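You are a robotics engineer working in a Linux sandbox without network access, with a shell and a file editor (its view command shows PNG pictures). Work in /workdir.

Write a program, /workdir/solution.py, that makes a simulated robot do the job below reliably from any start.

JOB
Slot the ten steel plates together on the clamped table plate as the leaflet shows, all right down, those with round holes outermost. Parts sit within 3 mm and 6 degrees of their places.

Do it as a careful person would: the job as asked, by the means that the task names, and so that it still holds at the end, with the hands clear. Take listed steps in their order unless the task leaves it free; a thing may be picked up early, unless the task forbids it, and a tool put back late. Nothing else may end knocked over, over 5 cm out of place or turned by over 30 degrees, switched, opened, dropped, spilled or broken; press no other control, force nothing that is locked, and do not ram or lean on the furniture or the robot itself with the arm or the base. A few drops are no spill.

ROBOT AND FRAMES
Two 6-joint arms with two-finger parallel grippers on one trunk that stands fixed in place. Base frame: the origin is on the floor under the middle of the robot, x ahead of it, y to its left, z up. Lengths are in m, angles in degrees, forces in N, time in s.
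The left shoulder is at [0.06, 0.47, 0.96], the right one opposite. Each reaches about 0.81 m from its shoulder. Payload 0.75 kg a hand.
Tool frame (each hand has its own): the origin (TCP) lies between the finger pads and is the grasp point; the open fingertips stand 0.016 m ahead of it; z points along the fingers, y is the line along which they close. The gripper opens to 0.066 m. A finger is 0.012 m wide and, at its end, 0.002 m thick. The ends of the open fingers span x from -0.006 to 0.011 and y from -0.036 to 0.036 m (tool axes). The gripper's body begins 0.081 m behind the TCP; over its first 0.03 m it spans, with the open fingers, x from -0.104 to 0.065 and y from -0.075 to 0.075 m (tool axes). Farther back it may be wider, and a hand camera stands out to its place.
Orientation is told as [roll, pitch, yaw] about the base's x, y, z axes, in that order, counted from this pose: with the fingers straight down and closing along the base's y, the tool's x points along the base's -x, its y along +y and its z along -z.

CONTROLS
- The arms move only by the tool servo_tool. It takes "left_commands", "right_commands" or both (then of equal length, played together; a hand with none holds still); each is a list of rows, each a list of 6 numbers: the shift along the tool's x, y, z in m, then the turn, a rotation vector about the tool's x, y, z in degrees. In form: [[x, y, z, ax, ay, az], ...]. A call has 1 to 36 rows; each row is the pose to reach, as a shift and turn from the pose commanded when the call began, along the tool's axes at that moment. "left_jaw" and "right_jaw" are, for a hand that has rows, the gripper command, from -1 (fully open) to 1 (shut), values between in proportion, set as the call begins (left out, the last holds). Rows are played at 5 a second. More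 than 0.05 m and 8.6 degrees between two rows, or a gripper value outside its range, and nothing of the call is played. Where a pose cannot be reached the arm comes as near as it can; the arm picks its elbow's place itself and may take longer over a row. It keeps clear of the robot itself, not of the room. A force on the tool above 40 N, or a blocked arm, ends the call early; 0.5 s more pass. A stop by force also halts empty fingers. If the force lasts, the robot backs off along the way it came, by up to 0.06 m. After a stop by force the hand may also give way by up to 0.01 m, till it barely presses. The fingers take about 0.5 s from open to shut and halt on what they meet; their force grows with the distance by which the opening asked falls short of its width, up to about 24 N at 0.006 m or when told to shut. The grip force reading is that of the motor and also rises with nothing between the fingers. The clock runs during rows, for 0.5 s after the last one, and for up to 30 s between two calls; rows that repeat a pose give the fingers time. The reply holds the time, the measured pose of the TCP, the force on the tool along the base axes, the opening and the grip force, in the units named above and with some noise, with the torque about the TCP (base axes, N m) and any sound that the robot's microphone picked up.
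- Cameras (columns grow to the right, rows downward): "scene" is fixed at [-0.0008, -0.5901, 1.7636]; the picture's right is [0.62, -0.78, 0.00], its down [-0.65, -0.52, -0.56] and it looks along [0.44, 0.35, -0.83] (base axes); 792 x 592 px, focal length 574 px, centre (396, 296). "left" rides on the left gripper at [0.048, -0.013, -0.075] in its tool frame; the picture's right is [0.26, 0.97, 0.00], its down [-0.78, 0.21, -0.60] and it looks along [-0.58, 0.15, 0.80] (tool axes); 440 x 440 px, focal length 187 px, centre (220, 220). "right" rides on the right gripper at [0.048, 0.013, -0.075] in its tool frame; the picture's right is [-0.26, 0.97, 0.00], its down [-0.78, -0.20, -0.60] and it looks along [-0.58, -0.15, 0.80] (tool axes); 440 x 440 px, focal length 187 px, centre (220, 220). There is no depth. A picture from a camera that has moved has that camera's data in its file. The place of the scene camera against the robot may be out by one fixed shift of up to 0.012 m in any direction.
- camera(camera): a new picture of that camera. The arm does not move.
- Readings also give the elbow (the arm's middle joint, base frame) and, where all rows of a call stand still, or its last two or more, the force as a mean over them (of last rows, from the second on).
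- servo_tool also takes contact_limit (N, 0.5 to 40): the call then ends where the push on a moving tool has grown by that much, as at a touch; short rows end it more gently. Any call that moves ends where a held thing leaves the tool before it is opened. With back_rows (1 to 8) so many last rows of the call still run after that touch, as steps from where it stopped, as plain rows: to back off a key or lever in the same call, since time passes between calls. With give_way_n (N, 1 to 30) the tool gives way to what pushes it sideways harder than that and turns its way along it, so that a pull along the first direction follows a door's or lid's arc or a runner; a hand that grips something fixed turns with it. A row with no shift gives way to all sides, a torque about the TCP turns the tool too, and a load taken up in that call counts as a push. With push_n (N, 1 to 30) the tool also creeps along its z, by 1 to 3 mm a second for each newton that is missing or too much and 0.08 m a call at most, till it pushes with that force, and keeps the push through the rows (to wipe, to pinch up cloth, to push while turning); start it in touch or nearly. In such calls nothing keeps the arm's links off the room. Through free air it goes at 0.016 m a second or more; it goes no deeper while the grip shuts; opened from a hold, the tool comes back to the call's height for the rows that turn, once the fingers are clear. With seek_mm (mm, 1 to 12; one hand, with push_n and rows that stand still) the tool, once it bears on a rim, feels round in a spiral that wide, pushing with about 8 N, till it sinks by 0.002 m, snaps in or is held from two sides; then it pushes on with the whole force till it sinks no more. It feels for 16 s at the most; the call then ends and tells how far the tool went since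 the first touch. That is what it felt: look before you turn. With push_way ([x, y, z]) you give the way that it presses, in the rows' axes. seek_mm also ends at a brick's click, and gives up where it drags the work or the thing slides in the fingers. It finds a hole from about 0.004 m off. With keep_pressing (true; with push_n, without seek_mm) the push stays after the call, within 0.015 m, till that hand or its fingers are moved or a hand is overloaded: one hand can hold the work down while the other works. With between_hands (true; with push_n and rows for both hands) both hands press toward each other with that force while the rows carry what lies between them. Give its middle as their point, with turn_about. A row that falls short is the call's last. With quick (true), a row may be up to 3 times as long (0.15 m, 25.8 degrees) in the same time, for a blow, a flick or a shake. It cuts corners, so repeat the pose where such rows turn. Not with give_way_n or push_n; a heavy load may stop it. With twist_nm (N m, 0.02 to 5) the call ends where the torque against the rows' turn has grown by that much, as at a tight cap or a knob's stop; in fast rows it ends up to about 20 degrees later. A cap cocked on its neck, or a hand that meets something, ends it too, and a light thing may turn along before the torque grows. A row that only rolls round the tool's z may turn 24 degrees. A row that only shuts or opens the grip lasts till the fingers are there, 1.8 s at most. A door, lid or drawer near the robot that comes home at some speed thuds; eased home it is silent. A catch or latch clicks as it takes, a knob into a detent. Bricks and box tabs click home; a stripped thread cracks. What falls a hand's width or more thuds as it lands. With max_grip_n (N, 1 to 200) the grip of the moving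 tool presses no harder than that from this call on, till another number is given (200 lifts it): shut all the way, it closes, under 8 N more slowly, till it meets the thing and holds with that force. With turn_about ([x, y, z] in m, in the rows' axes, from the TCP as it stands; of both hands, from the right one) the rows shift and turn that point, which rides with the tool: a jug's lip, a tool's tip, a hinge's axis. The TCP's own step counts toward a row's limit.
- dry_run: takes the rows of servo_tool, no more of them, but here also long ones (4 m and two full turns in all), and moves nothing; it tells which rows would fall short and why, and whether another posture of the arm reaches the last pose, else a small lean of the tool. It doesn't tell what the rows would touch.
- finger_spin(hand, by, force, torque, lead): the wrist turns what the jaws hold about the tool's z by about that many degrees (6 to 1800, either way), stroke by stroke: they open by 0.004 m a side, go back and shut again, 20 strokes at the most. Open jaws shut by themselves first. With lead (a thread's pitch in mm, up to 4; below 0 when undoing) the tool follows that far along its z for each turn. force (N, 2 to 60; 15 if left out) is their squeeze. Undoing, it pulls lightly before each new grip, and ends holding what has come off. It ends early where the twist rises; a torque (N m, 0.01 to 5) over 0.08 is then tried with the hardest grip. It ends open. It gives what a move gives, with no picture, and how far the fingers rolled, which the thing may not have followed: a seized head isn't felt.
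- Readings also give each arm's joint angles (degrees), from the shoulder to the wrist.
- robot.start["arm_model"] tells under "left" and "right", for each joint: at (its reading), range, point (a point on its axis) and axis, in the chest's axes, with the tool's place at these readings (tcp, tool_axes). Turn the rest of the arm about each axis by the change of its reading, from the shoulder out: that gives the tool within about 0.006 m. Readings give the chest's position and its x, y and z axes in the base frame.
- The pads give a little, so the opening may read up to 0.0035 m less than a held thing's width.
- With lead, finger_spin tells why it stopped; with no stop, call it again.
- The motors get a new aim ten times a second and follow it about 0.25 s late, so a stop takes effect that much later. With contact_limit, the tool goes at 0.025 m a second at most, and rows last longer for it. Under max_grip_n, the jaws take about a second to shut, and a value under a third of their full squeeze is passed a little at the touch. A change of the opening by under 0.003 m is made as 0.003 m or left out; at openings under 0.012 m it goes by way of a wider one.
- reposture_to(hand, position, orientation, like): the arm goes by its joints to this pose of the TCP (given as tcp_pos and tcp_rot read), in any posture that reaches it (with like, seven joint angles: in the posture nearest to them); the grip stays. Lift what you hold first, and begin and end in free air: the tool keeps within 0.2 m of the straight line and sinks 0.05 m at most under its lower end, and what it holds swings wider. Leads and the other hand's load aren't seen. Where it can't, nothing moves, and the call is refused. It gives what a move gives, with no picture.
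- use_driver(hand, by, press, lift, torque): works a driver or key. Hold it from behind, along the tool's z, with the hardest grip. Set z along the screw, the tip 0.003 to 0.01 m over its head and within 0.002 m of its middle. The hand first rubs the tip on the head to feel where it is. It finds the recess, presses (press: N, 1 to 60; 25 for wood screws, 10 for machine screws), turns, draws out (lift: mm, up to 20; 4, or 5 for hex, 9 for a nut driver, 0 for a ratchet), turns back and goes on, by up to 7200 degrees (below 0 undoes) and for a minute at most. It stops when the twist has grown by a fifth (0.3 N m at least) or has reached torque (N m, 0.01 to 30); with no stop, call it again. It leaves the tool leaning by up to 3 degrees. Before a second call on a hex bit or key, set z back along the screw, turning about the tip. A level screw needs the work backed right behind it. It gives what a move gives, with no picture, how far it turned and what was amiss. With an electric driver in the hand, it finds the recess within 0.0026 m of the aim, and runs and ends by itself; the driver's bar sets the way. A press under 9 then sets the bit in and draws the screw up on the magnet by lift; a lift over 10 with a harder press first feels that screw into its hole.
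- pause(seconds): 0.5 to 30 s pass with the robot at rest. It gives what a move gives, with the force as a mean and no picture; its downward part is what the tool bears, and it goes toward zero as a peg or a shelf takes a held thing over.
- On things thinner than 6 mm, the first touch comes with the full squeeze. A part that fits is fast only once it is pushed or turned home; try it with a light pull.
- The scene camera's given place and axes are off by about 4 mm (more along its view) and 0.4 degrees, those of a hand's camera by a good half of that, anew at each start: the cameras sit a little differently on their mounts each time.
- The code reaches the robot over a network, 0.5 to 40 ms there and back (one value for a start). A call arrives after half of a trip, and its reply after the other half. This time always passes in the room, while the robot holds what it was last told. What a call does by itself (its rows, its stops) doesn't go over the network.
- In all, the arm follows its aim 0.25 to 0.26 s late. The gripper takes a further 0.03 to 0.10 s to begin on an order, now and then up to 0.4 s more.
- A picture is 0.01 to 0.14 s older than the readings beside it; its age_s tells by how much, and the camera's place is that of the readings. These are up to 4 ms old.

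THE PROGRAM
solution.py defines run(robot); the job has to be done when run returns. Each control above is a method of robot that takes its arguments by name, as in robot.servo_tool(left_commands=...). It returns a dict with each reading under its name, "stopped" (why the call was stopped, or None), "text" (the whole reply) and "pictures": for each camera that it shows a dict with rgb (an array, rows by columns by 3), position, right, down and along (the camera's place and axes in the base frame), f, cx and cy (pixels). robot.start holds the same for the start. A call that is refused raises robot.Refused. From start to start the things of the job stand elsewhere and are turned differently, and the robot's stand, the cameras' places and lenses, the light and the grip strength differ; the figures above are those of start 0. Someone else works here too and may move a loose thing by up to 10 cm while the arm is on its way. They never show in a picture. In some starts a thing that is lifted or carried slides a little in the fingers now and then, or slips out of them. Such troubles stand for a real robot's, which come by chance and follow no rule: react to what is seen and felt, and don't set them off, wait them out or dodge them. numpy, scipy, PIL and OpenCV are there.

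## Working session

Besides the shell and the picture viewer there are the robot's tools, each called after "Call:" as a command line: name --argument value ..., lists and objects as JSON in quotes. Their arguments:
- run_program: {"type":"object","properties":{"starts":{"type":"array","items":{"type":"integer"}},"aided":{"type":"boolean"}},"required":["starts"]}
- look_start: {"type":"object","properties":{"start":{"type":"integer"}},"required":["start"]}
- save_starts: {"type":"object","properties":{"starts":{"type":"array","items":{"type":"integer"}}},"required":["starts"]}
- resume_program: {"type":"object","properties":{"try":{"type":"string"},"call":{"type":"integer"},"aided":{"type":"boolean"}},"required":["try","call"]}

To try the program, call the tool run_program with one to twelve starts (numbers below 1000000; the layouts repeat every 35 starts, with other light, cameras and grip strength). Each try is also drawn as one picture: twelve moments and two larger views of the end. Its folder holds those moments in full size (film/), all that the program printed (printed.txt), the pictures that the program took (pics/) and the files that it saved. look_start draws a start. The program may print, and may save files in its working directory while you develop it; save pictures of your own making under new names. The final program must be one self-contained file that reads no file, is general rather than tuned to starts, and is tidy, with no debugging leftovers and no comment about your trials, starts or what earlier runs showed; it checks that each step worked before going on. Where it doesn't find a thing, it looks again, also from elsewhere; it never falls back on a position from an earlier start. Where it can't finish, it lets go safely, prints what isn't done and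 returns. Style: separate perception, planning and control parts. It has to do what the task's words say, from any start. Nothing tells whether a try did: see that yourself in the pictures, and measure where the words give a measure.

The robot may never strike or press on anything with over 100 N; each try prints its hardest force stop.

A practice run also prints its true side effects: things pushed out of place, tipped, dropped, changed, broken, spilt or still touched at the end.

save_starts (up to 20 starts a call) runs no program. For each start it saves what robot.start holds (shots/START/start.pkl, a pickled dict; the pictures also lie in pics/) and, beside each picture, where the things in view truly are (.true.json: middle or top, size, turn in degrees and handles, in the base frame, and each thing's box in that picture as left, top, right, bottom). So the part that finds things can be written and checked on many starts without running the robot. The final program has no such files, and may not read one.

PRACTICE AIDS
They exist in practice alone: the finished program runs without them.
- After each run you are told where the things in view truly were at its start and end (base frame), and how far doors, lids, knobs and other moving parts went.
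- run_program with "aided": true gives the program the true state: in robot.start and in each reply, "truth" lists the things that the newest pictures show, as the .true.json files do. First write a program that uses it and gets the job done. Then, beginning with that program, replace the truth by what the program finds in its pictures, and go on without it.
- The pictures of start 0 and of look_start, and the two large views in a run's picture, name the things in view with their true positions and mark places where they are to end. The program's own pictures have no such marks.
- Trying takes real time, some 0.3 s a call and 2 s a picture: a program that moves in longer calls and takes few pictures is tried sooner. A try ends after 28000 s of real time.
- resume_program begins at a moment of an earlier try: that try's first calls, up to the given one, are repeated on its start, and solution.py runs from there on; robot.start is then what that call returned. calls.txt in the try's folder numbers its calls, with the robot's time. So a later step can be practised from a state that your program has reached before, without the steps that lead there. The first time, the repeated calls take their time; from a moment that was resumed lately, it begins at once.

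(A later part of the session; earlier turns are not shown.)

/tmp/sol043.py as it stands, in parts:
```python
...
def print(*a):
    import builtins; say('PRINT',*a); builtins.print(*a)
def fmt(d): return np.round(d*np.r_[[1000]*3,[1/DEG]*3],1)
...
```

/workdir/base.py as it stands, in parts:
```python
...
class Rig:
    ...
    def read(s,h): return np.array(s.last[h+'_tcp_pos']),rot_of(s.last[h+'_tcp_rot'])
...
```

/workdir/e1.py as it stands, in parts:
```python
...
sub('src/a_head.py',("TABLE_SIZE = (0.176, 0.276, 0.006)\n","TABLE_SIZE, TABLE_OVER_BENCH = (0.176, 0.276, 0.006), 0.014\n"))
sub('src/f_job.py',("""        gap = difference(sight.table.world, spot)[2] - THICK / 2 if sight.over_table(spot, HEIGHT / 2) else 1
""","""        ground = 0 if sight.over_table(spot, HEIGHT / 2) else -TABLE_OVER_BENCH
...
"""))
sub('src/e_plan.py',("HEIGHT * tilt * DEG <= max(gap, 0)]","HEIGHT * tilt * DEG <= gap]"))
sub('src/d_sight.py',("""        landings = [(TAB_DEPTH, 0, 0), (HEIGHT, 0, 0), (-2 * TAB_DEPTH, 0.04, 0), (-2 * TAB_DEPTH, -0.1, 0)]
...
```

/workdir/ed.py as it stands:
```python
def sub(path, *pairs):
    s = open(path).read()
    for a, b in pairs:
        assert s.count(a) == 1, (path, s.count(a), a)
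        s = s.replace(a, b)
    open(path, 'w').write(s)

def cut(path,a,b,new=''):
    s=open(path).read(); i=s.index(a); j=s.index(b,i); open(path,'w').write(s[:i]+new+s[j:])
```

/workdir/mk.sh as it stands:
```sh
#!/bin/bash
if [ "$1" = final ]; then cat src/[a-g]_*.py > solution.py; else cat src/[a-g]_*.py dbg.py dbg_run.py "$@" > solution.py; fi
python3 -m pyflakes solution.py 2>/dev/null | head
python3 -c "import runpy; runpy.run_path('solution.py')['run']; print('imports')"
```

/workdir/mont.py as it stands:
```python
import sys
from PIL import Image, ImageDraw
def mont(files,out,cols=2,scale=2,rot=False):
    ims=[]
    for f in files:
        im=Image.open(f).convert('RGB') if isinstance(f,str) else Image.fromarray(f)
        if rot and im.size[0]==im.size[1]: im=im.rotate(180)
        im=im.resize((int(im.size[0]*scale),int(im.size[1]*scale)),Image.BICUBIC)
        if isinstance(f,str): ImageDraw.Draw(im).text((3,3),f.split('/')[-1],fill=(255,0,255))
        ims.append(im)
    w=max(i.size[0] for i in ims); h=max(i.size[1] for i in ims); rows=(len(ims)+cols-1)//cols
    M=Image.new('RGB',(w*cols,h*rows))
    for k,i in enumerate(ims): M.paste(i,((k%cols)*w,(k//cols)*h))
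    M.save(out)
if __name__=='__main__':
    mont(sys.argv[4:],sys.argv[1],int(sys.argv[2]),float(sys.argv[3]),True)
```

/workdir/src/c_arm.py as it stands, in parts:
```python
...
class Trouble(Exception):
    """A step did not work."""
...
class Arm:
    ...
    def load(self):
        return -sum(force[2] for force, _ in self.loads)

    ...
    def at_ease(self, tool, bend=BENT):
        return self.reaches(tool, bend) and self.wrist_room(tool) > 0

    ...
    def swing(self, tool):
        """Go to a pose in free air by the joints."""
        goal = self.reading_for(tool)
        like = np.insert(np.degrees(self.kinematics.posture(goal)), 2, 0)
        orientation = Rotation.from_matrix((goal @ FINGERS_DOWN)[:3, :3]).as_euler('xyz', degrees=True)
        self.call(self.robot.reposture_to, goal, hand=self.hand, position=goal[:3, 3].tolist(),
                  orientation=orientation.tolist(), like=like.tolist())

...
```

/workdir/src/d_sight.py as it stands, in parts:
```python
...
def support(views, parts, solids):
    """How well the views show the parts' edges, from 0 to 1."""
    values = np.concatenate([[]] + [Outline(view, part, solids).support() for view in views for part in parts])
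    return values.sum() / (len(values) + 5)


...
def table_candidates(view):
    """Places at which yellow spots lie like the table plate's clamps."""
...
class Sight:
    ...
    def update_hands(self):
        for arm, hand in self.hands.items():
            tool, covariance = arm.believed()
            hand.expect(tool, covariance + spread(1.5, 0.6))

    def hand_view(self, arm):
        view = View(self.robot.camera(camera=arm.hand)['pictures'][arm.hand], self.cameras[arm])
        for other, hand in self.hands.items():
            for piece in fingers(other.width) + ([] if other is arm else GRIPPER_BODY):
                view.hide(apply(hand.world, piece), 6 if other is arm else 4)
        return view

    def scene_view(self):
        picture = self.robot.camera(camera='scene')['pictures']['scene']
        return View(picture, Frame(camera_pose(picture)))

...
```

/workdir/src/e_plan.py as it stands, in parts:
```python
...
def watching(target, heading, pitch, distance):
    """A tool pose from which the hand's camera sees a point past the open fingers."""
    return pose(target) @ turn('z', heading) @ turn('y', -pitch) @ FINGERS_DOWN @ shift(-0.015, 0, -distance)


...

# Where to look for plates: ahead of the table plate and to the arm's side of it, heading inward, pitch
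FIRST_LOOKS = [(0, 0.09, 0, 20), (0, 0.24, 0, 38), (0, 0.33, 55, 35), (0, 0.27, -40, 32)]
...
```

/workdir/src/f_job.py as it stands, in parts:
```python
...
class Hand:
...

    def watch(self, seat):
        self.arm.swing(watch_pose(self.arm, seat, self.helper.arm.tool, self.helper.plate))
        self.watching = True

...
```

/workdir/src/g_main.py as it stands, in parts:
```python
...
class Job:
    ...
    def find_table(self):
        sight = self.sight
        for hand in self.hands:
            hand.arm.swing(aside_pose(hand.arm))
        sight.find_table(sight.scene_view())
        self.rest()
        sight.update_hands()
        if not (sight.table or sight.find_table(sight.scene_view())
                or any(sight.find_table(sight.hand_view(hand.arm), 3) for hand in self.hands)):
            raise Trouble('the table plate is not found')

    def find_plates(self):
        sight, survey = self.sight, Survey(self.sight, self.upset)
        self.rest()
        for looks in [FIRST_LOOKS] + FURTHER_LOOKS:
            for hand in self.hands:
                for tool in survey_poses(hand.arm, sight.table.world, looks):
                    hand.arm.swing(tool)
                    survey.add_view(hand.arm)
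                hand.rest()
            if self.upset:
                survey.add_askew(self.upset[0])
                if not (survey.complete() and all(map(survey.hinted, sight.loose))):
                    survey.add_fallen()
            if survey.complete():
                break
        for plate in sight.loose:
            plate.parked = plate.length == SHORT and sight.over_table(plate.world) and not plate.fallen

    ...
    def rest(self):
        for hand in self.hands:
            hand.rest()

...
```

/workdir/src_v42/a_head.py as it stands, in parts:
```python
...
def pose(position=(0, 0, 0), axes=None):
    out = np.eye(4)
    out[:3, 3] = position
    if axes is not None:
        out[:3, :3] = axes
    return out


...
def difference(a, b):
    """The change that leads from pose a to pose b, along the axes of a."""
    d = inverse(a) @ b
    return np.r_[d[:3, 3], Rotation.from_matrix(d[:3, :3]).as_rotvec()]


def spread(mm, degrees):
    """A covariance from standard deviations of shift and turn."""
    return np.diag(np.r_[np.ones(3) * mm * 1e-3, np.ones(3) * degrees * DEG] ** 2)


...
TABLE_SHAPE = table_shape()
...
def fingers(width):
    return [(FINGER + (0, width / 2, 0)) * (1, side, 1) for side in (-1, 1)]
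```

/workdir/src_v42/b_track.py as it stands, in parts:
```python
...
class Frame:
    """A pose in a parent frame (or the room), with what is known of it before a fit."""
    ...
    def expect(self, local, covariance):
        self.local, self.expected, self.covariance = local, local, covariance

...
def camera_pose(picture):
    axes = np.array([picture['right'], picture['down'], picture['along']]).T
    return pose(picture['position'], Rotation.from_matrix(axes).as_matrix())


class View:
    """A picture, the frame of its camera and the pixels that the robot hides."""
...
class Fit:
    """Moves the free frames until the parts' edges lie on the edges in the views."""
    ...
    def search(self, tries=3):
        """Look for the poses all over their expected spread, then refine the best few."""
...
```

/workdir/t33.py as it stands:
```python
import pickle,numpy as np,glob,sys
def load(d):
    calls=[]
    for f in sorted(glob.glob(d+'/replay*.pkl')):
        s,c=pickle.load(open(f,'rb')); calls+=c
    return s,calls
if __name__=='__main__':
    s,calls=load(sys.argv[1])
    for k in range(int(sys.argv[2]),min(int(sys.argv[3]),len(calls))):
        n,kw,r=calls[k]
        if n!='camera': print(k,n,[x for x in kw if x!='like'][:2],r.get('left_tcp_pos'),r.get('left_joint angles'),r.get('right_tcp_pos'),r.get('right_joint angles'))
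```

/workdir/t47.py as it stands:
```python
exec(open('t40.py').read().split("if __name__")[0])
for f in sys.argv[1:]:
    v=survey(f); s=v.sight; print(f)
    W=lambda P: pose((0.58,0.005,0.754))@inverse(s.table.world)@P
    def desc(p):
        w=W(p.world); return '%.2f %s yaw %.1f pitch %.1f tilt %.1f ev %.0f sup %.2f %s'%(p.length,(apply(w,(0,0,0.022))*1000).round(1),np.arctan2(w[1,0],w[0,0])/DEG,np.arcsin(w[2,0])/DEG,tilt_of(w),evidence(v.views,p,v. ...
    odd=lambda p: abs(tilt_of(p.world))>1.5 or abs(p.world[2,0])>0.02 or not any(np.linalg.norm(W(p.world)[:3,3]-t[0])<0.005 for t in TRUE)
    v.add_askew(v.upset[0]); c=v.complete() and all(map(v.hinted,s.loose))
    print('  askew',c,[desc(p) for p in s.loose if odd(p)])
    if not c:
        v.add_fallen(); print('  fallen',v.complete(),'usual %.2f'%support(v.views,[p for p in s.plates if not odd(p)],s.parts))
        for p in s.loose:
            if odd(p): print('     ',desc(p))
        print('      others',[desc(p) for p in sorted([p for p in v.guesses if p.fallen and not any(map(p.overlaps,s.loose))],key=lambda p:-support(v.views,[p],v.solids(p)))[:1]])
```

```bash
cd /workdir && pkill -f t50.py; sleep 0.5; pkill -f t50.py; (OMP_NUM_THREADS=1 python3 t47.py sv/077_start13_60.pkl sv/042_start1_218.pkl sv/042_start5_162.pkl > o1.txt 2>&1 &); OMP_NUM_THREADS=1 python3 t47.py sv/055_start6_115.pkl sv/055_start8_236.pkl sv/042_start2_71.pkl; sleep 15; cat o1.txt; ./mk.sh final; awk 'length>120{print FILENAME": "FNR}' solution.py; wc -l solution.py; sed -n '/def reach_for/,/def take(/p' solution.py; sed -n '/def add_fallen/,/def seek/p' solution.py
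```

```text
sv/055_start6_115.pkl
  askew True ['0.27 [499.8 313.2 777. ] yaw 89.1 pitch -3.4 tilt -0.0 ev 430 sup 0.57 ']
sv/055_start8_236.pkl
  askew False ['0.17 [ 579.7 -229.1  772.8] yaw 0.1 pitch 0.4 tilt 3.4 ev 176 sup 0.55 ', '0.17 [ 579.4 -281.7  772.9] yaw -0.1 pitch -0.0 tilt 0.1 ev 91 sup 0.37 ', '0.17 [ 537.3 -419.7  760.3] yaw -0.4 pitch -0.1 tilt -1.5 ev 54 sup 0.36 ']
  fallen False usual 0.55
      0.17 [ 579.8 -229.1  772.7] yaw 0.1 pitch 0.5 tilt 3.4 ev 177 sup 0.55 
      0.17 [ 579.4 -281.8  772.7] yaw -0.1 pitch -0.0 tilt 0.2 ev 90 sup 0.37 
      0.17 [ 538.1 -420.8  760.1] yaw -0.3 pitch 0.0 tilt 0.4 ev 55 sup 0.36 
      others ['0.17 [ 575.  -251.7  770.6] yaw -0.0 pitch -0.7 tilt -73.0 ev 80 sup 0.43 ']
sv/042_start2_71.pkl
  askew False []
  fallen True usual 0.66
      0.27 [565.5 -28.4 755.9] yaw 75.7 pitch 0.2 tilt 90.3 ev 384 sup 0.71 
      others ['0.27 [620.4 299.2 776.6] yaw 89.9 pitch -0.1 tilt -137.4 ev 66 sup 0.39 ']
imports
solution.py: 1761
2426 solution.py
    def reach_for(self, plate, grip, pivot):
        """Bring the open fingers down astride a plate, so that they can tilt it about the pivot's height."""
        arm, grip = self.arm, grip @ inverse(self.pads)
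        bend = WELL_BENT if plate.parked else STRETCHED if plate.fallen else BENT
        self.span = HEIGHT if plate.fallen else THICK

        def above(height):
            level = HEIGHT if height and not plate.fallen else pivot
            return in_reach(arm, shift(z=height) @ righted(plate.world, level), grip, 0, bend, level) @ grip

        if np.linalg.norm(difference(arm.tool, above(0.09))[3:]) > 45 * DEG:
            arm.swing(above(0.11))
        arm.move(above(0.09), above(0.04), speed=0.15, jaw=self.span + self.PLAY)
        for height in (0.02, 0.0):
            if self.sight.look([arm], plate, spread(1.0, 0.5), steady=True) < SEEN:
                raise Trouble('the plate is not where it was')
            if height and self.sight.flat_on_bench(plate):
                self.make_room(above(0.014))
            else:
                arm.move(above(height), speed=0.04, free=not plate.fallen)
            if plate.fallen and arm.tool[2, 3] > above(height)[2, 3] + 0.016:
                raise DeadEnd('something bars the way to a fallen plate')
        for _ in range(5):
            if abs(arm.tool[2, 3] - above(0)[2, 3]) > 0.003 and not plate.fallen:
                arm.nudge(above(0))
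        if self.sight.propped(plate):
            self.scoop(plate, above(0))

    def make_room(self, tool):
        """Go low with the fingers half shut and open them there, inside of whatever stands close beside the plate."""
        self.arm.set_jaw(OPEN / 2)
        self.arm.move(tool, speed=0.04, free=False)
        self.arm.set_jaw(OPEN)

    def scoop(self, plate, tool):
        """Slide a fingertip along the ground and push a propped-up plate's low edge out of any crack that it sits in."""
        self.arm.move(tool, loads=[(4 * UP, PAD)], free=False, jaw=HEIGHT + 0.006)
        for distance in np.arange(0.008, 0.021, 0.004):
            self.arm.move(pose(-distance * plate.downhill) @ tool, speed=0.02, free=False)
            if (tool - self.arm.tool)[:3, 3] @ plate.downhill > 0.006:
                break

    def close_on(self, plate):
        """Shut the fingers; on a plate that lies steep only so far that they cannot upend it if they slip."""
        self.arm.set_jaw(plate.steep * (HEIGHT - self.SQUEEZE), gripping=True)
        if not self.filled:
            self.arm.loads = []
            self.arm.set_jaw(self.span + self.PLAY)
            raise Trouble('the %s hand did not get hold of the plate' % self.arm.hand)
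        self.sight.update_hands()
        plate.attach(self.sight.hands[self.arm])
        plate.local = self.pinched(plate.local)
        self.plate = plate

    def take(self, plate, grip):
    def add_fallen(self):
        """Try whether an upset plate has toppled: onto what it stood on, onto the others' tops or off to the bench."""
        bench = THICK / 2 - TABLE_OVER_BENCH
        landings = [(TAB_DEPTH, 0, 0, 90), (HEIGHT, 0, 0, 90), (TAB_DEPTH, 0.015, 0, 112)]
        landings += [(bench, slide, 0, 90) for slide in (0.02, 0.04, -0.1)]
        landings += [(TAB_DEPTH, 0.025, skew, 90) for skew in (-18, -9, 9, 18)]
        places = best_distinct([(0, upset) for upset in self.upset], Plate.matches, len(self.upset))
        for upset, (level, slide, skew, tilt), way in product(places, landings, (-1, 1)):
            place = upset.upright @ turn('z', skew) @ shift(y=-way * slide)
            place[2, 3] = self.sight.table.world[2, 3] + level
            plate = Plate(place @ turn('x', way * tilt), upset.length, upset.holed)
            self.seek(plate, spread((10, 6, 18), (5, 4, 1.5)))
        self.update()

    def seek(self, plate, covariance):
```

```bash
cd /workdir && python3 - <<'EOF'
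from ed import *
sub('src/f_job.py',("push a propped-up plate's low edge out of any crack that it sits in.","push a propped-up plate's low edge out of any crack."),
("open them there, inside of whatever stands close beside the plate.","open them there, so as not to land on what stands beside a plate."))
EOF
cat o1.txt; ./mk.sh final; awk 'length>120{print FILENAME": "FNR}' solution.py; rm -rf src_v43; cp -r src src_v43; cp solution.py solution_v43_final.py; pkill -f t47.py
```

```text
imports
```

Call:
run_program --starts '[234,235,236,237,238,239,240,241,242,243,244,245]'

```text
start 234: the program ran to its end; ended at 978 s after 574 calls; force stops 0; side effects: none; picture: runs/081_start234/film.png
truly, at the start (base frame, m): long holed plate middle [0.606, 0.31, 0.77], turned -90.0 degrees; long plain rib middle [0.502, 0.31, 0.77], turned -90.0 degrees; long plain rib middle [0.658, 0.31, 0.77], turned -90.0 degrees; long holed plate middle [0.554, 0.31, 0.77], turned -90.0 degrees; short holed plate middle [0.58, -0.277, 0.773], turned 0.0 degrees; short plain rib middle [0.58, -0.185, 0.773], turned 0.0 degrees; short plain rib middle [0.58, -0.231, 0.773], turned 0.0 degrees; short plain rib middle [0.58, -0.323, 0.773], turned 0.0 degrees; short plain rib middle [0.58, -0.415, 0.773], turned 0.0 degrees; short holed plate middle [0.58, -0.369, 0.773], turned 0.0 degrees
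truly, at the end (base frame, m): long holed plate middle [0.655, 0.005, 0.776], turned -90.0 degrees; long plain rib middle [0.555, 0.005, 0.776], turned -90.0 degrees; long plain rib middle [0.605, 0.005, 0.776], turned -90.0 degrees; long holed plate middle [0.505, 0.005, 0.776], turned -90.0 degrees; short holed plate middle [0.58, 0.131, 0.779], turned 0.0 degrees; short plain rib middle [0.58, -0.02, 0.779], turned 0.0 degrees; short plain rib middle [0.58, 0.03, 0.779], turned 0.0 degrees; short plain rib middle [0.58, 0.08, 0.779], turned 0.0 degrees; short plain rib middle [0.58, -0.07, 0.779], turned 0.0 degrees; short holed plate middle [0.58, -0.12, 0.779], turned 0.0 degrees
All ten plates are slotted in and right down.

start 235: the program ran to its end; ended at 1022 s after 610 calls; force stops 0; side effects: none; picture: runs/081_start235/film.png
truly, at the start (base frame, m): long holed plate middle [0.606, 0.31, 0.77], turned -90.0 degrees; long plain rib middle [0.502, 0.31, 0.77], turned -90.0 degrees; long plain rib middle [0.658, 0.31, 0.77], turned -90.0 degrees; long holed plate middle [0.554, 0.31, 0.77], turned -90.0 degrees; short holed plate middle [0.58, -0.277, 0.773], turned 0.0 degrees; short plain rib middle [0.58, -0.185, 0.773], turned 0.0 degrees; short plain rib middle [0.58, -0.231, 0.773], turned 0.0 degrees; short plain rib middle [0.58, -0.323, 0.773], turned 0.0 degrees; short plain rib middle [0.58, -0.415, 0.773], turned 0.0 degrees; short holed plate middle [0.58, -0.369, 0.773], turned 0.0 degrees
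truly, at the end (base frame, m): long holed plate middle [0.655, 0.005, 0.776], turned -90.0 degrees; long plain rib middle [0.555, 0.005, 0.776], turned -90.0 degrees; long plain rib middle [0.605, 0.005, 0.776], turned -90.0 degrees; long holed plate middle [0.505, 0.005, 0.776], turned -90.0 degrees; short holed plate middle [0.579, 0.13, 0.779], turned 0.0 degrees; short plain rib middle [0.58, -0.02, 0.779], turned 0.0 degrees; short plain rib middle [0.58, 0.03, 0.779], turned 0.0 degrees; short plain rib middle [0.58, 0.08, 0.779], turned 0.0 degrees; short plain rib middle [0.58, -0.07, 0.779], turned 0.0 degrees; short holed plate middle [0.58, -0.12, 0.779], turned 0.0 degrees; red tray middle [0.48, 0.67, 0.752], turned -90.0 degrees
All ten plates are slotted in and right down.

start 236: the program ran to its end; ended at 1017 s after 620 calls; force stops 0; side effects: none; picture: runs/081_start236/film.png
truly, at the start (base frame, m): long holed plate middle [0.606, 0.31, 0.77], turned -90.0 degrees; long plain rib middle [0.502, 0.31, 0.77], turned -90.0 degrees; long plain rib middle [0.658, 0.31, 0.77], turned -90.0 degrees; long holed plate middle [0.554, 0.31, 0.77], turned -90.0 degrees; short holed plate middle [0.58, -0.277, 0.773], turned 0.0 degrees; short plain rib middle [0.58, -0.185, 0.773], turned 0.0 degrees; short plain rib middle [0.58, -0.231, 0.773], turned 0.0 degrees; short plain rib middle [0.58, -0.323, 0.773], turned 0.0 degrees; short plain rib middle [0.58, -0.415, 0.773], turned 0.0 degrees; short holed plate middle [0.58, -0.369, 0.773], turned 0.0 degrees
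truly, at the end (base frame, m): long holed plate middle [0.655, 0.005, 0.776], turned -90.0 degrees; long plain rib middle [0.555, 0.005, 0.776], turned -90.0 degrees; long plain rib middle [0.605, 0.005, 0.776], turned -90.0 degrees; long holed plate middle [0.505, 0.005, 0.776], turned -90.0 degrees; short holed plate middle [0.58, 0.13, 0.779], turned 0.0 degrees; short plain rib middle [0.58, -0.02, 0.779], turned 0.0 degrees; short plain rib middle [0.58, 0.03, 0.779], turned 0.0 degrees; short plain rib middle [0.58, 0.08, 0.779], turned 0.0 degrees; short plain rib middle [0.58, -0.07, 0.779], turned 0.0 degrees; short holed plate middle [0.58, -0.12, 0.779], turned 0.0 degrees
All ten plates are slotted in and right down.

start 237: the program ran to its end; ended at 2641 s after 588 calls; force stops 0; side effects: none; picture: runs/081_start237/film.png
truly, at the start (base frame, m): long holed plate middle [0.606, 0.31, 0.77], turned -90.0 degrees; long plain rib middle [0.502, 0.31, 0.77], turned -90.0 degrees; long plain rib middle [0.658, 0.31, 0.77], turned -90.0 degrees; long holed plate middle [0.554, 0.31, 0.77], turned -90.0 degrees; short holed plate middle [0.58, -0.277, 0.773], turned 0.0 degrees; short plain rib middle [0.58, -0.185, 0.773], turned 0.0 degrees; short plain rib middle [0.58, -0.231, 0.773], turned 0.0 degrees; short plain rib middle [0.58, -0.323, 0.773], turned 0.0 degrees; short plain rib middle [0.58, -0.415, 0.773], turned 0.0 degrees; short holed plate middle [0.58, -0.369, 0.773], turned 0.0 degrees
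truly, at the end (base frame, m): long holed plate middle [0.604, 0.328, 0.77], turned -90.0 degrees; long plain rib middle [0.502, 0.31, 0.77], turned -90.0 degrees; long plain rib middle [0.541, 0.082, 0.756], turned -135.0 degrees; long holed plate middle [0.554, 0.31, 0.77], turned -90.0 degrees; short holed plate middle [0.58, -0.277, 0.773], turned 0.0 degrees; short plain rib middle [0.58, -0.185, 0.773], turned 0.0 degrees; short plain rib middle [0.58, -0.231, 0.773], turned 0.0 degrees; short plain rib middle [0.58, -0.323, 0.773], turned 0.0 degrees; short plain rib middle [0.58, -0.415, 0.773], turned 0.0 degrees; short holed plate middle [0.58, -0.369, 0.773], turned 0.0 degrees
Once more, since the tabs of a long plate did not go into their slots
Looking again, since the left arm does not reach that far
Looking again, since the plate is not where it was
Looking again, since the plate is not where it was
Looking again, since the plate is not where it was
Looking again, since the plate is not where it was
Giving up, since the plate is not where it was
Not done: 10 plates are not slotted in, and 0 are not right down.

start 238: the program ran to its end; ended at 1087 s after 642 calls; force stops 0; side effects: none; picture: runs/081_start238/film.png
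truly, at the start (base frame, m): long holed plate middle [0.606, 0.31, 0.77], turned -90.0 degrees; long plain rib middle [0.502, 0.31, 0.77], turned -90.0 degrees; long plain rib middle [0.658, 0.31, 0.77], turned -90.0 degrees; long holed plate middle [0.554, 0.31, 0.77], turned -90.0 degrees; short holed plate middle [0.58, -0.277, 0.773], turned 0.0 degrees; short plain rib middle [0.58, -0.185, 0.773], turned 0.0 degrees; short plain rib middle [0.58, -0.231, 0.773], turned 0.0 degrees; short plain rib middle [0.58, -0.323, 0.773], turned 0.0 degrees; short plain rib middle [0.58, -0.415, 0.773], turned 0.0 degrees; short holed plate middle [0.58, -0.369, 0.773], turned 0.0 degrees; red tray middle [0.48, 0.67, 0.752], turned -90.0 degrees; burnt insulator middle [0.43, 0.93, 0.746], turned -90.0 degrees
truly, at the end (base frame, m): long holed plate middle [0.655, 0.005, 0.776], turned -90.0 degrees; long plain rib middle [0.555, 0.005, 0.776], turned -90.0 degrees; long plain rib middle [0.605, 0.005, 0.776], turned -90.0 degrees; long holed plate middle [0.505, 0.005, 0.776], turned -90.0 degrees; short holed plate middle [0.579, 0.13, 0.779], turned 0.0 degrees; short plain rib middle [0.58, -0.02, 0.779], turned 0.0 degrees; short plain rib middle [0.58, 0.03, 0.779], turned 0.0 degrees; short plain rib middle [0.58, 0.08, 0.779], turned 0.0 degrees; short plain rib middle [0.58, -0.07, 0.779], turned 0.0 degrees; short holed plate middle [0.58, -0.12, 0.779], turned 0.0 degrees
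Once more, since a short plate did not go down
All ten plates are slotted in and right down.

start 239: the program ran to its end; ended at 984 s after 579 calls; force stops 0; side effects: none; picture: runs/081_start239/film.png
truly, at the start (base frame, m): long holed plate middle [0.606, 0.31, 0.77], turned -90.0 degrees; long plain rib middle [0.502, 0.31, 0.77], turned -90.0 degrees; long plain rib middle [0.658, 0.31, 0.77], turned -90.0 degrees; long holed plate middle [0.554, 0.31, 0.77], turned -90.0 degrees; short holed plate middle [0.58, -0.277, 0.773], turned 0.0 degrees; short plain rib middle [0.58, -0.185, 0.773], turned 0.0 degrees; short plain rib middle [0.58, -0.231, 0.773], turned 0.0 degrees; short plain rib middle [0.58, -0.323, 0.773], turned 0.0 degrees; short plain rib middle [0.58, -0.415, 0.773], turned 0.0 degrees; short holed plate middle [0.58, -0.369, 0.773], turned 0.0 degrees; silver nozzle middle [0.45, 0.82, 0.897], turned -90.0 degrees; red tray middle [0.48, 0.67, 0.752], turned -90.0 degrees; burnt insulator middle [0.43, 0.93, 0.746], turned -90.0 degrees
truly, at the end (base frame, m): long holed plate middle [0.655, 0.005, 0.776], turned -90.0 degrees; long plain rib middle [0.555, 0.005, 0.776], turned -90.0 degrees; long plain rib middle [0.605, 0.005, 0.776], turned -90.0 degrees; long holed plate middle [0.505, 0.005, 0.776], turned -90.0 degrees; short holed plate middle [0.579, 0.13, 0.779], turned 0.0 degrees; short plain rib middle [0.58, -0.02, 0.779], turned 0.0 degrees; short plain rib middle [0.58, 0.03, 0.779], turned 0.0 degrees; short plain rib middle [0.579, 0.08, 0.779], turned 0.0 degrees; short plain rib middle [0.58, -0.07, 0.779], turned 0.0 degrees; short holed plate middle [0.58, -0.12, 0.779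], turned 0.0 degrees; green tray middle [0.6, -0.625, 0.757], turned -90.0 degrees
All ten plates are slotted in and right down.

start 240: the program ran to its end; ended at 975 s after 557 calls; force stops 0; side effects: none; picture: runs/081_start240/film.png
truly, at the start (base frame, m): long holed plate middle [0.606, 0.31, 0.77], turned -90.0 degrees; long plain rib middle [0.502, 0.31, 0.77], turned -90.0 degrees; long plain rib middle [0.658, 0.31, 0.77], turned -90.0 degrees; long holed plate middle [0.554, 0.31, 0.77], turned -90.0 degrees; short holed plate middle [0.58, -0.277, 0.773], turned 0.0 degrees; short plain rib middle [0.58, -0.185, 0.773], turned 0.0 degrees; short plain rib middle [0.58, -0.231, 0.773], turned 0.0 degrees; short plain rib middle [0.58, -0.323, 0.773], turned 0.0 degrees; short plain rib middle [0.58, -0.415, 0.773], turned 0.0 degrees; short holed plate middle [0.58, -0.369, 0.773], turned 0.0 degrees; silver nozzle middle [0.45, 0.82, 0.897], turned -90.0 degrees; red tray middle [0.48, 0.67, 0.752], turned -90.0 degrees; burnt insulator middle [0.43, 0.93, 0.746], turned -90.0 degrees
truly, at the end (base frame, m): long holed plate middle [0.655, 0.006, 0.776], turned -90.0 degrees; long plain rib middle [0.555, 0.005, 0.776], turned -90.0 degrees; long plain rib middle [0.605, 0.005, 0.776], turned -90.0 degrees; long holed plate middle [0.505, 0.005, 0.776], turned -90.0 degrees; short holed plate middle [0.58, 0.13, 0.779], turned 0.0 degrees; short plain rib middle [0.58, -0.02, 0.779], turned 0.0 degrees; short plain rib middle [0.58, 0.031, 0.779], turned 0.0 degrees; short plain rib middle [0.58, 0.081, 0.779], turned 0.0 degrees; short plain rib middle [0.58, -0.07, 0.779], turned 0.0 degrees; short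 holed plate middle [0.579, -0.12, 0.779], turned 0.0 degrees
All ten plates are slotted in and right down.

start 241: the program ran to its end; ended at 1139 s after 632 calls; force stops 0; side effects: none; picture: runs/081_start241/film.png
truly, at the start (base frame, m): long holed plate middle [0.606, 0.31, 0.77], turned -90.0 degrees; long plain rib middle [0.502, 0.31, 0.77], turned -90.0 degrees; long plain rib middle [0.658, 0.31, 0.77], turned -90.0 degrees; long holed plate middle [0.554, 0.31, 0.77], turned -90.0 degrees; short holed plate middle [0.58, -0.277, 0.773], turned 0.0 degrees; short plain rib middle [0.58, -0.185, 0.773], turned 0.0 degrees; short plain rib middle [0.58, -0.231, 0.773], turned 0.0 degrees; short plain rib middle [0.58, -0.323, 0.773], turned 0.0 degrees; short plain rib middle [0.58, -0.415, 0.773], turned 0.0 degrees; short holed plate middle [0.58, -0.369, 0.773], turned 0.0 degrees; green tray middle [0.6, -0.625, 0.757], turned -90.0 degrees
truly, at the end (base frame, m): long holed plate middle [0.655, 0.005, 0.776], turned -90.0 degrees; long plain rib middle [0.555, 0.005, 0.776], turned -90.0 degrees; long plain rib middle [0.605, 0.005, 0.776], turned -90.0 degrees; long holed plate middle [0.505, 0.005, 0.776], turned -90.0 degrees; short holed plate middle [0.58, 0.13, 0.779], turned 0.0 degrees; short plain rib middle [0.58, -0.02, 0.779], turned 0.0 degrees; short plain rib middle [0.58, 0.03, 0.779], turned 0.0 degrees; short plain rib middle [0.58, 0.08, 0.779], turned 0.0 degrees; short plain rib middle [0.58, -0.07, 0.779], turned 0.0 degrees; short holed plate middle [0.58, -0.12, 0.779], turned 0.0 degrees
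Looking again, since the right arm was stopped: stopped in row 7 (right hand): the held thing left the tool; the commanded pose is now the measured one
All ten plates are slotted in and right down.

start 242: the program ran to its end; ended at 1195 s after 673 calls; force stops 0; side effects: none; picture: runs/081_start242/film.png
truly, at the start (base frame, m): long holed plate middle [0.606, 0.31, 0.77], turned -90.0 degrees; long plain rib middle [0.502, 0.31, 0.77], turned -90.0 degrees; long plain rib middle [0.658, 0.31, 0.77], turned -90.0 degrees; long holed plate middle [0.554, 0.31, 0.77], turned -90.0 degrees; short holed plate middle [0.58, -0.277, 0.773], turned 0.0 degrees; short plain rib middle [0.58, -0.185, 0.773], turned 0.0 degrees; short plain rib middle [0.58, -0.231, 0.773], turned 0.0 degrees; short plain rib middle [0.58, -0.323, 0.773], turned 0.0 degrees; short plain rib middle [0.58, -0.415, 0.773], turned 0.0 degrees; short holed plate middle [0.58, -0.369, 0.773], turned 0.0 degrees
truly, at the end (base frame, m): long holed plate middle [0.655, 0.005, 0.776], turned -90.0 degrees; long plain rib middle [0.555, 0.005, 0.776], turned -90.0 degrees; long plain rib middle [0.605, 0.005, 0.776], turned -90.0 degrees; long holed plate middle [0.505, 0.005, 0.776], turned -90.0 degrees; short holed plate middle [0.58, 0.131, 0.779], turned 0.0 degrees; short plain rib middle [0.58, -0.02, 0.779], turned 0.0 degrees; short plain rib middle [0.58, 0.031, 0.779], turned 0.0 degrees; short plain rib middle [0.58, 0.08, 0.779], turned 0.0 degrees; short plain rib middle [0.58, -0.07, 0.779], turned 0.0 degrees; short holed plate middle [0.58, -0.12, 0.779], turned 0.0 degrees
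Looking again, since the right arm was stopped: stopped in row 8 (right hand): the held thing left the tool; the commanded pose is now the measured one
All ten plates are slotted in and right down.

start 243: the program ran to its end; ended at 1085 s after 408 calls; force stops 0; side effects: slot long on the floor; picture: runs/081_start243/film.png
truly, at the start (base frame, m): long holed plate middle [0.606, 0.31, 0.77], turned -90.0 degrees; long plain rib middle [0.502, 0.31, 0.77], turned -90.0 degrees; long plain rib middle [0.658, 0.31, 0.77], turned -90.0 degrees; long holed plate middle [0.554, 0.31, 0.77], turned -90.0 degrees; short holed plate middle [0.58, -0.277, 0.773], turned 0.0 degrees; short plain rib middle [0.58, -0.185, 0.773], turned 0.0 degrees; short plain rib middle [0.58, -0.231, 0.773], turned 0.0 degrees; short plain rib middle [0.58, -0.323, 0.773], turned 0.0 degrees; short plain rib middle [0.58, -0.415, 0.773], turned 0.0 degrees; short holed plate middle [0.58, -0.369, 0.773], turned 0.0 degrees; green tray middle [0.6, -0.625, 0.757], turned -90.0 degrees
truly, at the end (base frame, m): long holed plate middle [0.655, 0.005, 0.776], turned -90.0 degrees; long plain rib middle [0.555, 0.005, 0.776], turned -90.0 degrees; long plain rib middle [0.605, 0.005, 0.776], turned -90.0 degrees; long holed plate middle [0.264, 0.135, 0.002], turned 85.0 degrees; short holed plate middle [0.58, -0.277, 0.773], turned 0.0 degrees; short plain rib middle [0.58, -0.185, 0.773], turned 0.0 degrees; short plain rib middle [0.58, -0.231, 0.773], turned 0.0 degrees; short plain rib middle [0.58, -0.323, 0.773], turned 0.0 degrees; short plain rib middle [0.58, -0.415, 0.773], turned 0.0 degrees; short holed plate middle [0.58, -0.369, 0.773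], turned 0.0 degrees
Looking again, since the left arm was stopped: stopped in row 6 (left hand): the held thing left the tool; the commanded pose is now the measured one
Looking again, since the left arm was stopped: stopped in row 7 (left hand): the held thing left the tool; the commanded pose is now the measured one
Looking again, since a fallen plate is hemmed in or out of reach
Looking again, since a fallen plate is hemmed in or out of reach
Looking again, since a fallen plate is hemmed in or out of reach
Giving up, since a fallen plate is hemmed in or out of reach
Not done: 7 plates are not slotted in, and 0 are not right down.

start 244: the program ran to its end; ended at 1008 s after 593 calls; force stops 0; side effects: none; picture: runs/081_start244/film.png
truly, at the start (base frame, m): long holed plate middle [0.606, 0.31, 0.77], turned -90.0 degrees; long plain rib middle [0.502, 0.31, 0.77], turned -90.0 degrees; long plain rib middle [0.658, 0.31, 0.77], turned -90.0 degrees; long holed plate middle [0.554, 0.31, 0.77], turned -90.0 degrees; short holed plate middle [0.58, -0.277, 0.773], turned 0.0 degrees; short plain rib middle [0.58, -0.185, 0.773], turned 0.0 degrees; short plain rib middle [0.58, -0.231, 0.773], turned 0.0 degrees; short plain rib middle [0.58, -0.323, 0.773], turned 0.0 degrees; short plain rib middle [0.58, -0.415, 0.773], turned 0.0 degrees; short holed plate middle [0.58, -0.369, 0.773], turned 0.0 degrees
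truly, at the end (base frame, m): long holed plate middle [0.655, 0.005, 0.776], turned -90.0 degrees; long plain rib middle [0.555, 0.005, 0.776], turned -90.0 degrees; long plain rib middle [0.605, 0.005, 0.776], turned -90.0 degrees; long holed plate middle [0.505, 0.005, 0.776], turned -90.0 degrees; short holed plate middle [0.579, 0.13, 0.779], turned 0.0 degrees; short plain rib middle [0.58, -0.02, 0.779], turned 0.0 degrees; short plain rib middle [0.58, 0.03, 0.779], turned 0.0 degrees; short plain rib middle [0.579, 0.08, 0.779], turned 0.0 degrees; short plain rib middle [0.58, -0.07, 0.779], turned 0.0 degrees; short holed plate middle [0.58, -0.12, 0.779], turned 0.0 degrees
All ten plates are slotted in and right down.

start 245: the program ran to its end; ended at 22 s after 8 calls; force stops 0; side effects: none; picture: runs/081_start245/film.png
truly, at the start (base frame, m): long holed plate middle [0.606, 0.31, 0.77], turned -90.0 degrees; long plain rib middle [0.502, 0.31, 0.77], turned -90.0 degrees; long plain rib middle [0.658, 0.31, 0.77], turned -90.0 degrees; long holed plate middle [0.554, 0.31, 0.77], turned -90.0 degrees; short holed plate middle [0.58, -0.277, 0.773], turned 0.0 degrees; short plain rib middle [0.58, -0.185, 0.773], turned 0.0 degrees; short plain rib middle [0.58, -0.231, 0.773], turned 0.0 degrees; short plain rib middle [0.58, -0.323, 0.773], turned 0.0 degrees; short plain rib middle [0.58, -0.415, 0.773], turned 0.0 degrees; short holed plate middle [0.58, -0.369, 0.773], turned 0.0 degrees; silver nozzle middle [0.45, 0.82, 0.897], turned -90.0 degrees; red tray middle [0.48, 0.67, 0.752], turned -90.0 degrees; burnt insulator middle [0.43, 0.93, 0.746], turned -90.0 degrees
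truly, at the end (base frame, m): long holed plate middle [0.606, 0.31, 0.77], turned -90.0 degrees; long plain rib middle [0.502, 0.31, 0.77], turned -90.0 degrees; long plain rib middle [0.658, 0.31, 0.77], turned -90.0 degrees; long holed plate middle [0.554, 0.31, 0.77], turned -90.0 degrees; short holed plate middle [0.58, -0.277, 0.773], turned 0.0 degrees; short plain rib middle [0.58, -0.185, 0.773], turned 0.0 degrees; short plain rib middle [0.58, -0.231, 0.773], turned 0.0 degrees; short plain rib middle [0.58, -0.323, 0.773], turned 0.0 degrees; short plain rib middle [0.58, -0.415, 0.773], turned 0.0 degrees; short holed plate middle [0.58, -0.369, 0.773], turned 0.0 degrees
Giving up, since the table plate is not found
Not done: 10 plates are not slotted in, and 0 are not right down.
```

```bash
cd /workdir; cmp solution.py solution_v43_final.py && echo same; ls runs/081_start245/pics; ls runs/081_start237/pics | grep png | head -60 | tr '\n' ' '; cat runs/081_start245/pics/*scene.json | head -c 700; python3 mont.py v/a.png 2 1.2 $(ls runs/081_start245/pics/*.png | tail -4); grep -ln "find_table" t*.py an*.py; cat dbg.py
```

```text
same
000_left.json
000_left.png
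000_right.json
000_right.png
000_scene.json
000_scene.png
003_scene.json
003_scene.png
007_scene.json
007_scene.png
008_left.json
008_left.png
009_right.json
009_right.png
000_left.png 000_right.png 000_scene.png 004_scene.png 008_scene.png 011_left.png 014_left.png 017_left.png 020_left.png 024_right.png 027_right.png 030_right.png 033_left.png 036_left.png 039_left.png 043_right.png 046_right.png 049_right.png 053_left.png 056_left.png 059_left.png 062_left.png 066_right.png 068_right.png 071_right.png 074_right.png 079_left.png 081_left.png 086_left.png 088_left.png 090_left.png 095_left.png 096_right.png 098_left.png 099_right.png 120_left.png 121_right.png 131_left.png 132_right.png 144_left.png 145_right.png 163_left.png 164_right.png 177_left.png 178_right.png 195_left.png 196_right.png 211_left.png 212_right.png 230_left.png 231_right.png 249_left.png 250_right.png 251_left.png 252_right.png 271_left.png 272_right.png 273_left.png 274_right.png 275_left.png {"position": [-0.7929, -1.2001, 2.2342], "right": [0.7058, -0.7084, 0.0], "down": [-0.4235, -0.422, -0.8016], "along": [0.5678, 0.5658, -0.5979], "f": 813.3, "cx": 396.0, "cy": 296.0, "age_s": 0.08}{"position": [-0.7929, -1.2001, 2.2342], "right": [0.7058, -0.7084, 0.0], "down": [-0.4235, -0.422, -0.8016], "along": [0.5678, 0.5658, -0.5979], "f": 813.3, "cx": 396.0, "cy": 296.0, "age_s": 0.072}{"position": [-0.7929, -1.2001, 2.2342], "right": [0.7058, -0.7084, 0.0], "down": [-0.4235, -0.422, -0.8016], "along": [0.5678, 0.5658, -0.5979], "f": 813.3, "cx": 396.0, "cy": 296.0, "age_s": 0.071}t13.py
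t21.py
t24.py
t9.py
def draw_fit(view, parts, solids, scale=2, lift=0.7):
    im=cv2.resize((255*(view.rgb/255.)**lift).astype(np.uint8),None,fx=scale,fy=scale,interpolation=cv2.INTER_CUBIC)
    cs,_=cv2.findContours(cv2.resize(view.hidden,None,fx=scale,fy=scale,interpolation=0),cv2.RETR_LIST,cv2.CHAIN_APPROX_SIMPLE)
    cv2.drawContours(im,cs,-1,(0,150,255),1)
    for p in parts:
        o=Outline(view,p,solids)
        if not len(o): continue
        px=o.drawn()[1]; s=o.support()
        for (u,v),w in zip((px+0.5)*scale,s):
            u=int(u);v=int(v); im[v:v+1+(scale>2),u:u+1+(scale>2)]=(0,255,0) if w>0.35 else (255,0,0)
    return im
```

View /workdir/v/a.png

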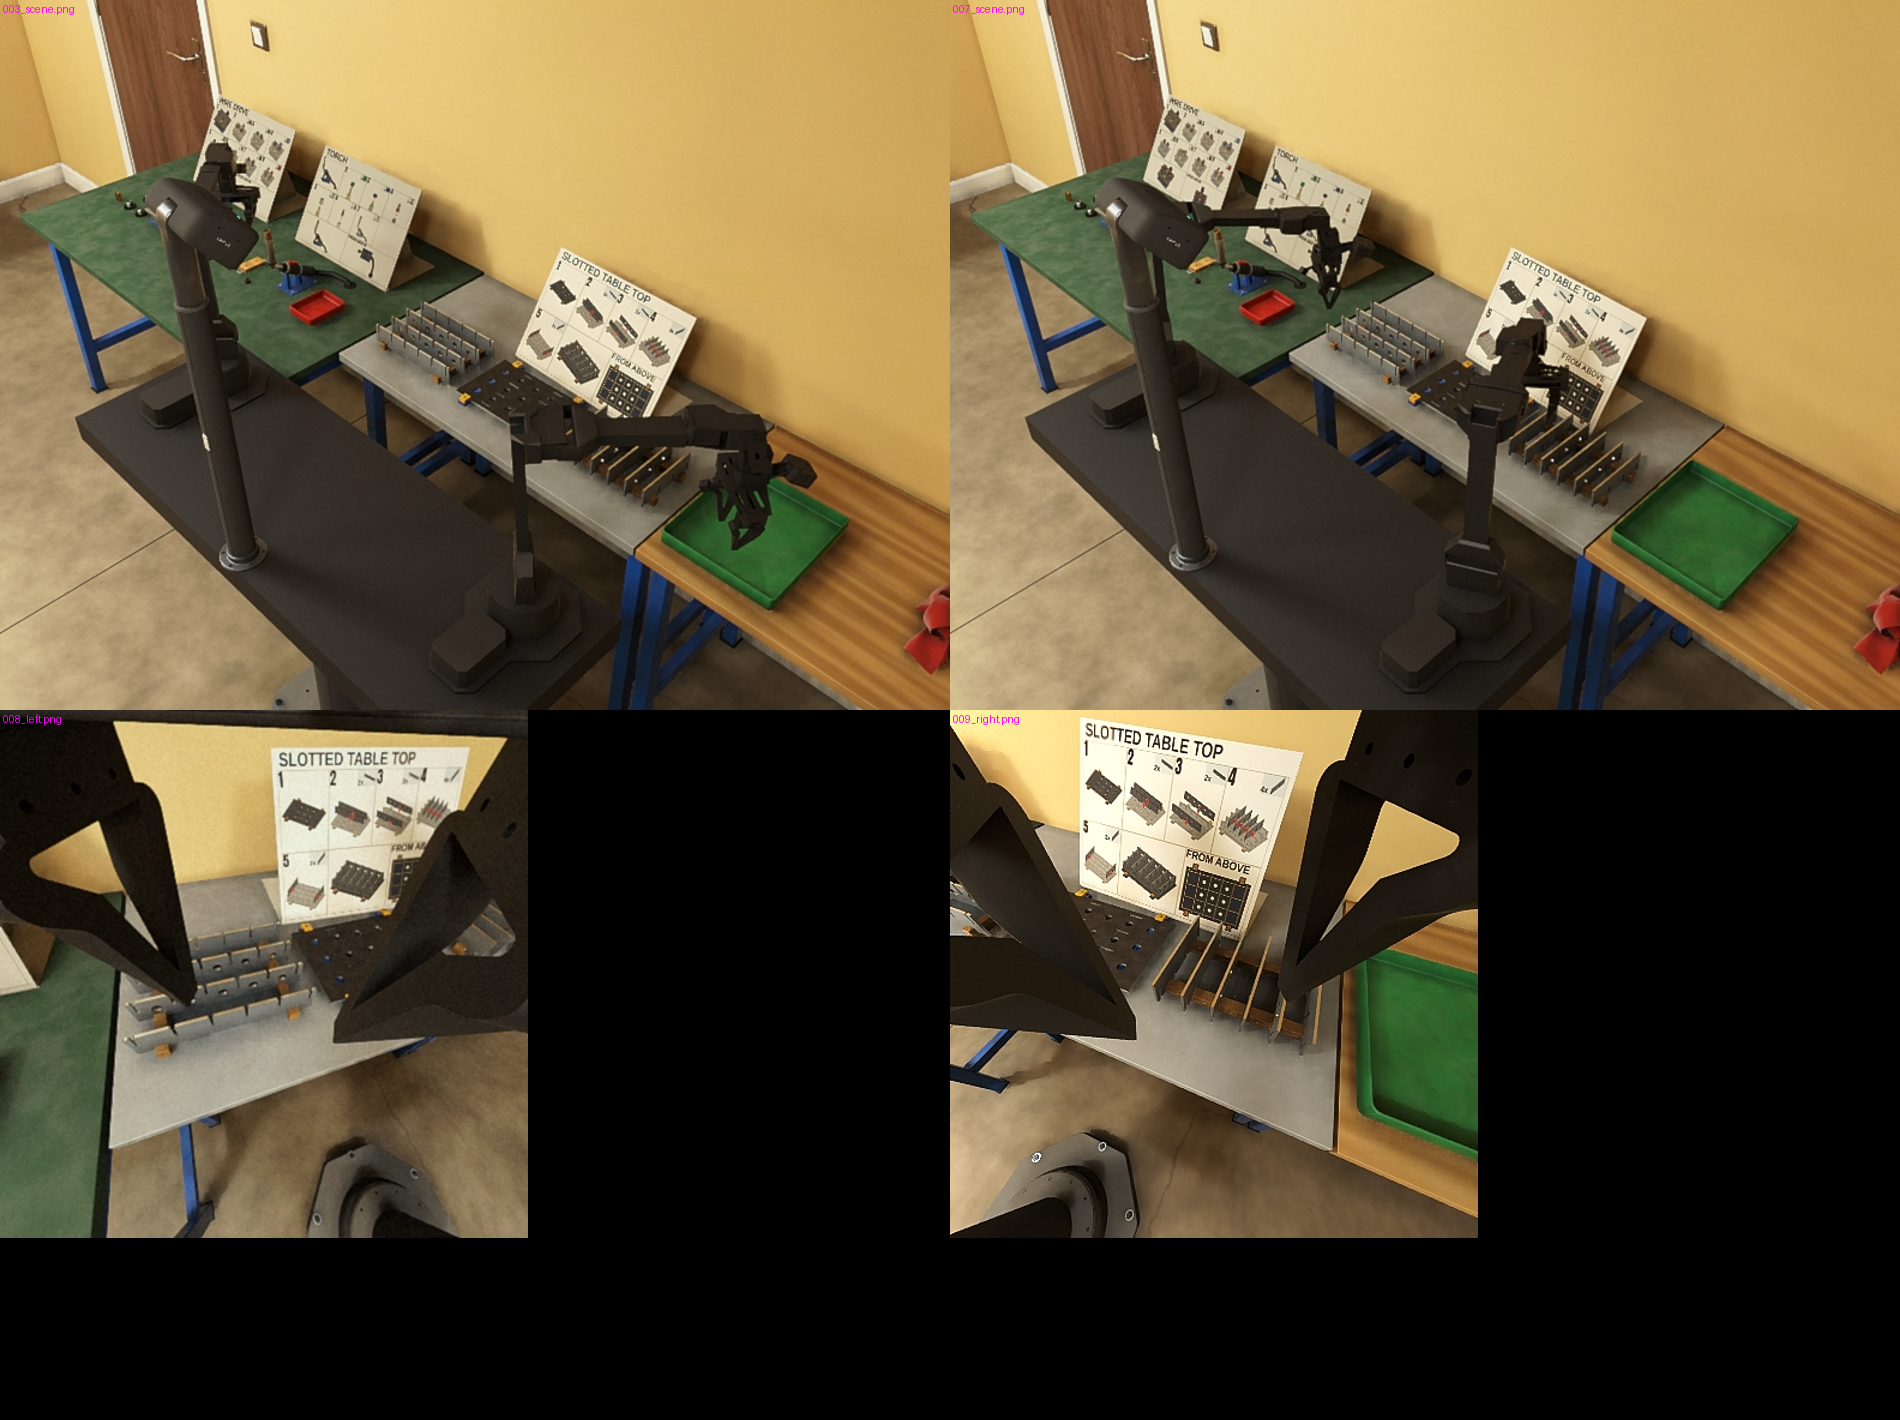

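```bash
cd /workdir && python3 - <<'EOF'
from ed import *
sub('src/e_plan.py',('''# Where to look for plates:''','''def search_poses(arm):
    """High poses from which the hand's camera sees what lies in front of the robot, clear of the fingers."""
    middle = arm.kinematics.shoulder * (1, 0, 1) + (0.52, 0, -0.17)
    tools = [watching(middle + (0, arm.side * aside, 0), -arm.side * heading, pitch, 0.22)
             for aside, heading, pitch in ((0, 10, 25), (0.09, 0, 20), (0.03, 40, 28))]
    return [tool for tool in tools if arm.at_ease(tool)]


# Where to look for plates:'''))
cut('src/g_main.py','        self.rest()\n        sight.update_hands()\n','    def find_plates(','''        self.rest()
        if not (sight.table or sight.find_table(sight.scene_view()) or any(hand.seek_table() for hand in self.hands)):
            raise Trouble('the table plate is not found')

''')
sub('src/f_job.py',('''    def watch(self, seat):
''','''    def seek_table(self):
        for tool in search_poses(self.arm):
            self.arm.swing(tool)
            self.sight.update_hands()
            if self.sight.find_table(self.sight.hand_view(self.arm), 3):
                break
        self.rest()
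        return self.sight.table

    def watch(self, seat):
'''))
EOF
cat > inj10.py <<'EOF'
def do(j):
    s=j.sight; j.rest()
    for h in j.hands:
        for tool in search_poses(h.arm):
            h.arm.swing(tool); s.update_hands(); s.table=None; v=s.hand_view(h.arm); t=s.find_table(v,3)
            print(h.arm.hand,tool[:3,3],t and fmt(difference(pose((0.58,0.005,0.754)),t.world)))
        h.rest()
Job.do=do
EOF
./mk.sh inj10.py
cat > t51.py <<'EOF'
import json
from PIL import Image
exec(open('off.py').read())
for n in ('000','003','007'):
    f='runs/081_start245/pics/%s_scene'%n; p=json.load(open(f+'.json')); p['rgb']=np.array(Image.open(f+'.png').convert('RGB'))
    v=View(p,Frame(camera_pose(p)))
    for place in table_candidates(v):
        t=Frame(place,shape=TABLE_SHAPE); t.expect(place,spread((15,15,25),(.3,.3,2.5))); Fit([v],[t],[t],[t]).search()
        print(n,place[:3,3],(t.local[:3,3]*1000).round(),'%.2f'%support([v],[t],[t]),flush=True)
EOF
(OMP_NUM_THREADS=1 python3 t51.py > o1.txt 2>&1 &)
R=runs/081_start237/pics; python3 mont.py v/a.png 4 1.1 $R/096_right.png $R/099_right.png $R/121_right.png $R/145_right.png $R/196_right.png $R/250_right.png $(ls $R/*_right.png | awk -F/ '$NF>"273"' | head -6) $R/095_left.png $R/144_left.png; ls $R/*.png | awk -F/ '$NF>"273"{printf "%s ",$NF}' | cut -c1-600
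```

```text
imports
273_left.png 274_right.png 275_left.png 276_right.png 294_left.png 295_right.png 314_left.png 315_right.png 341_left.png 342_right.png 346_left.png 348_left.png 350_left.png 352_left.png 356_right.png 358_right.png 360_right.png 364_left.png 366_left.png 369_left.png 372_right.png 374_right.png 377_right.png 381_left.png 383_left.png 386_left.png 388_left.png 392_right.png 394_right.png 396_right.png 398_right.png 403_left.png 404_right.png 405_left.png 406_right.png 411_right.png 416_left.png 417_right.png 421_left.png 424_left.png 426_left.png 428_left.png 431_right.png 433_right.png 435_rig
```

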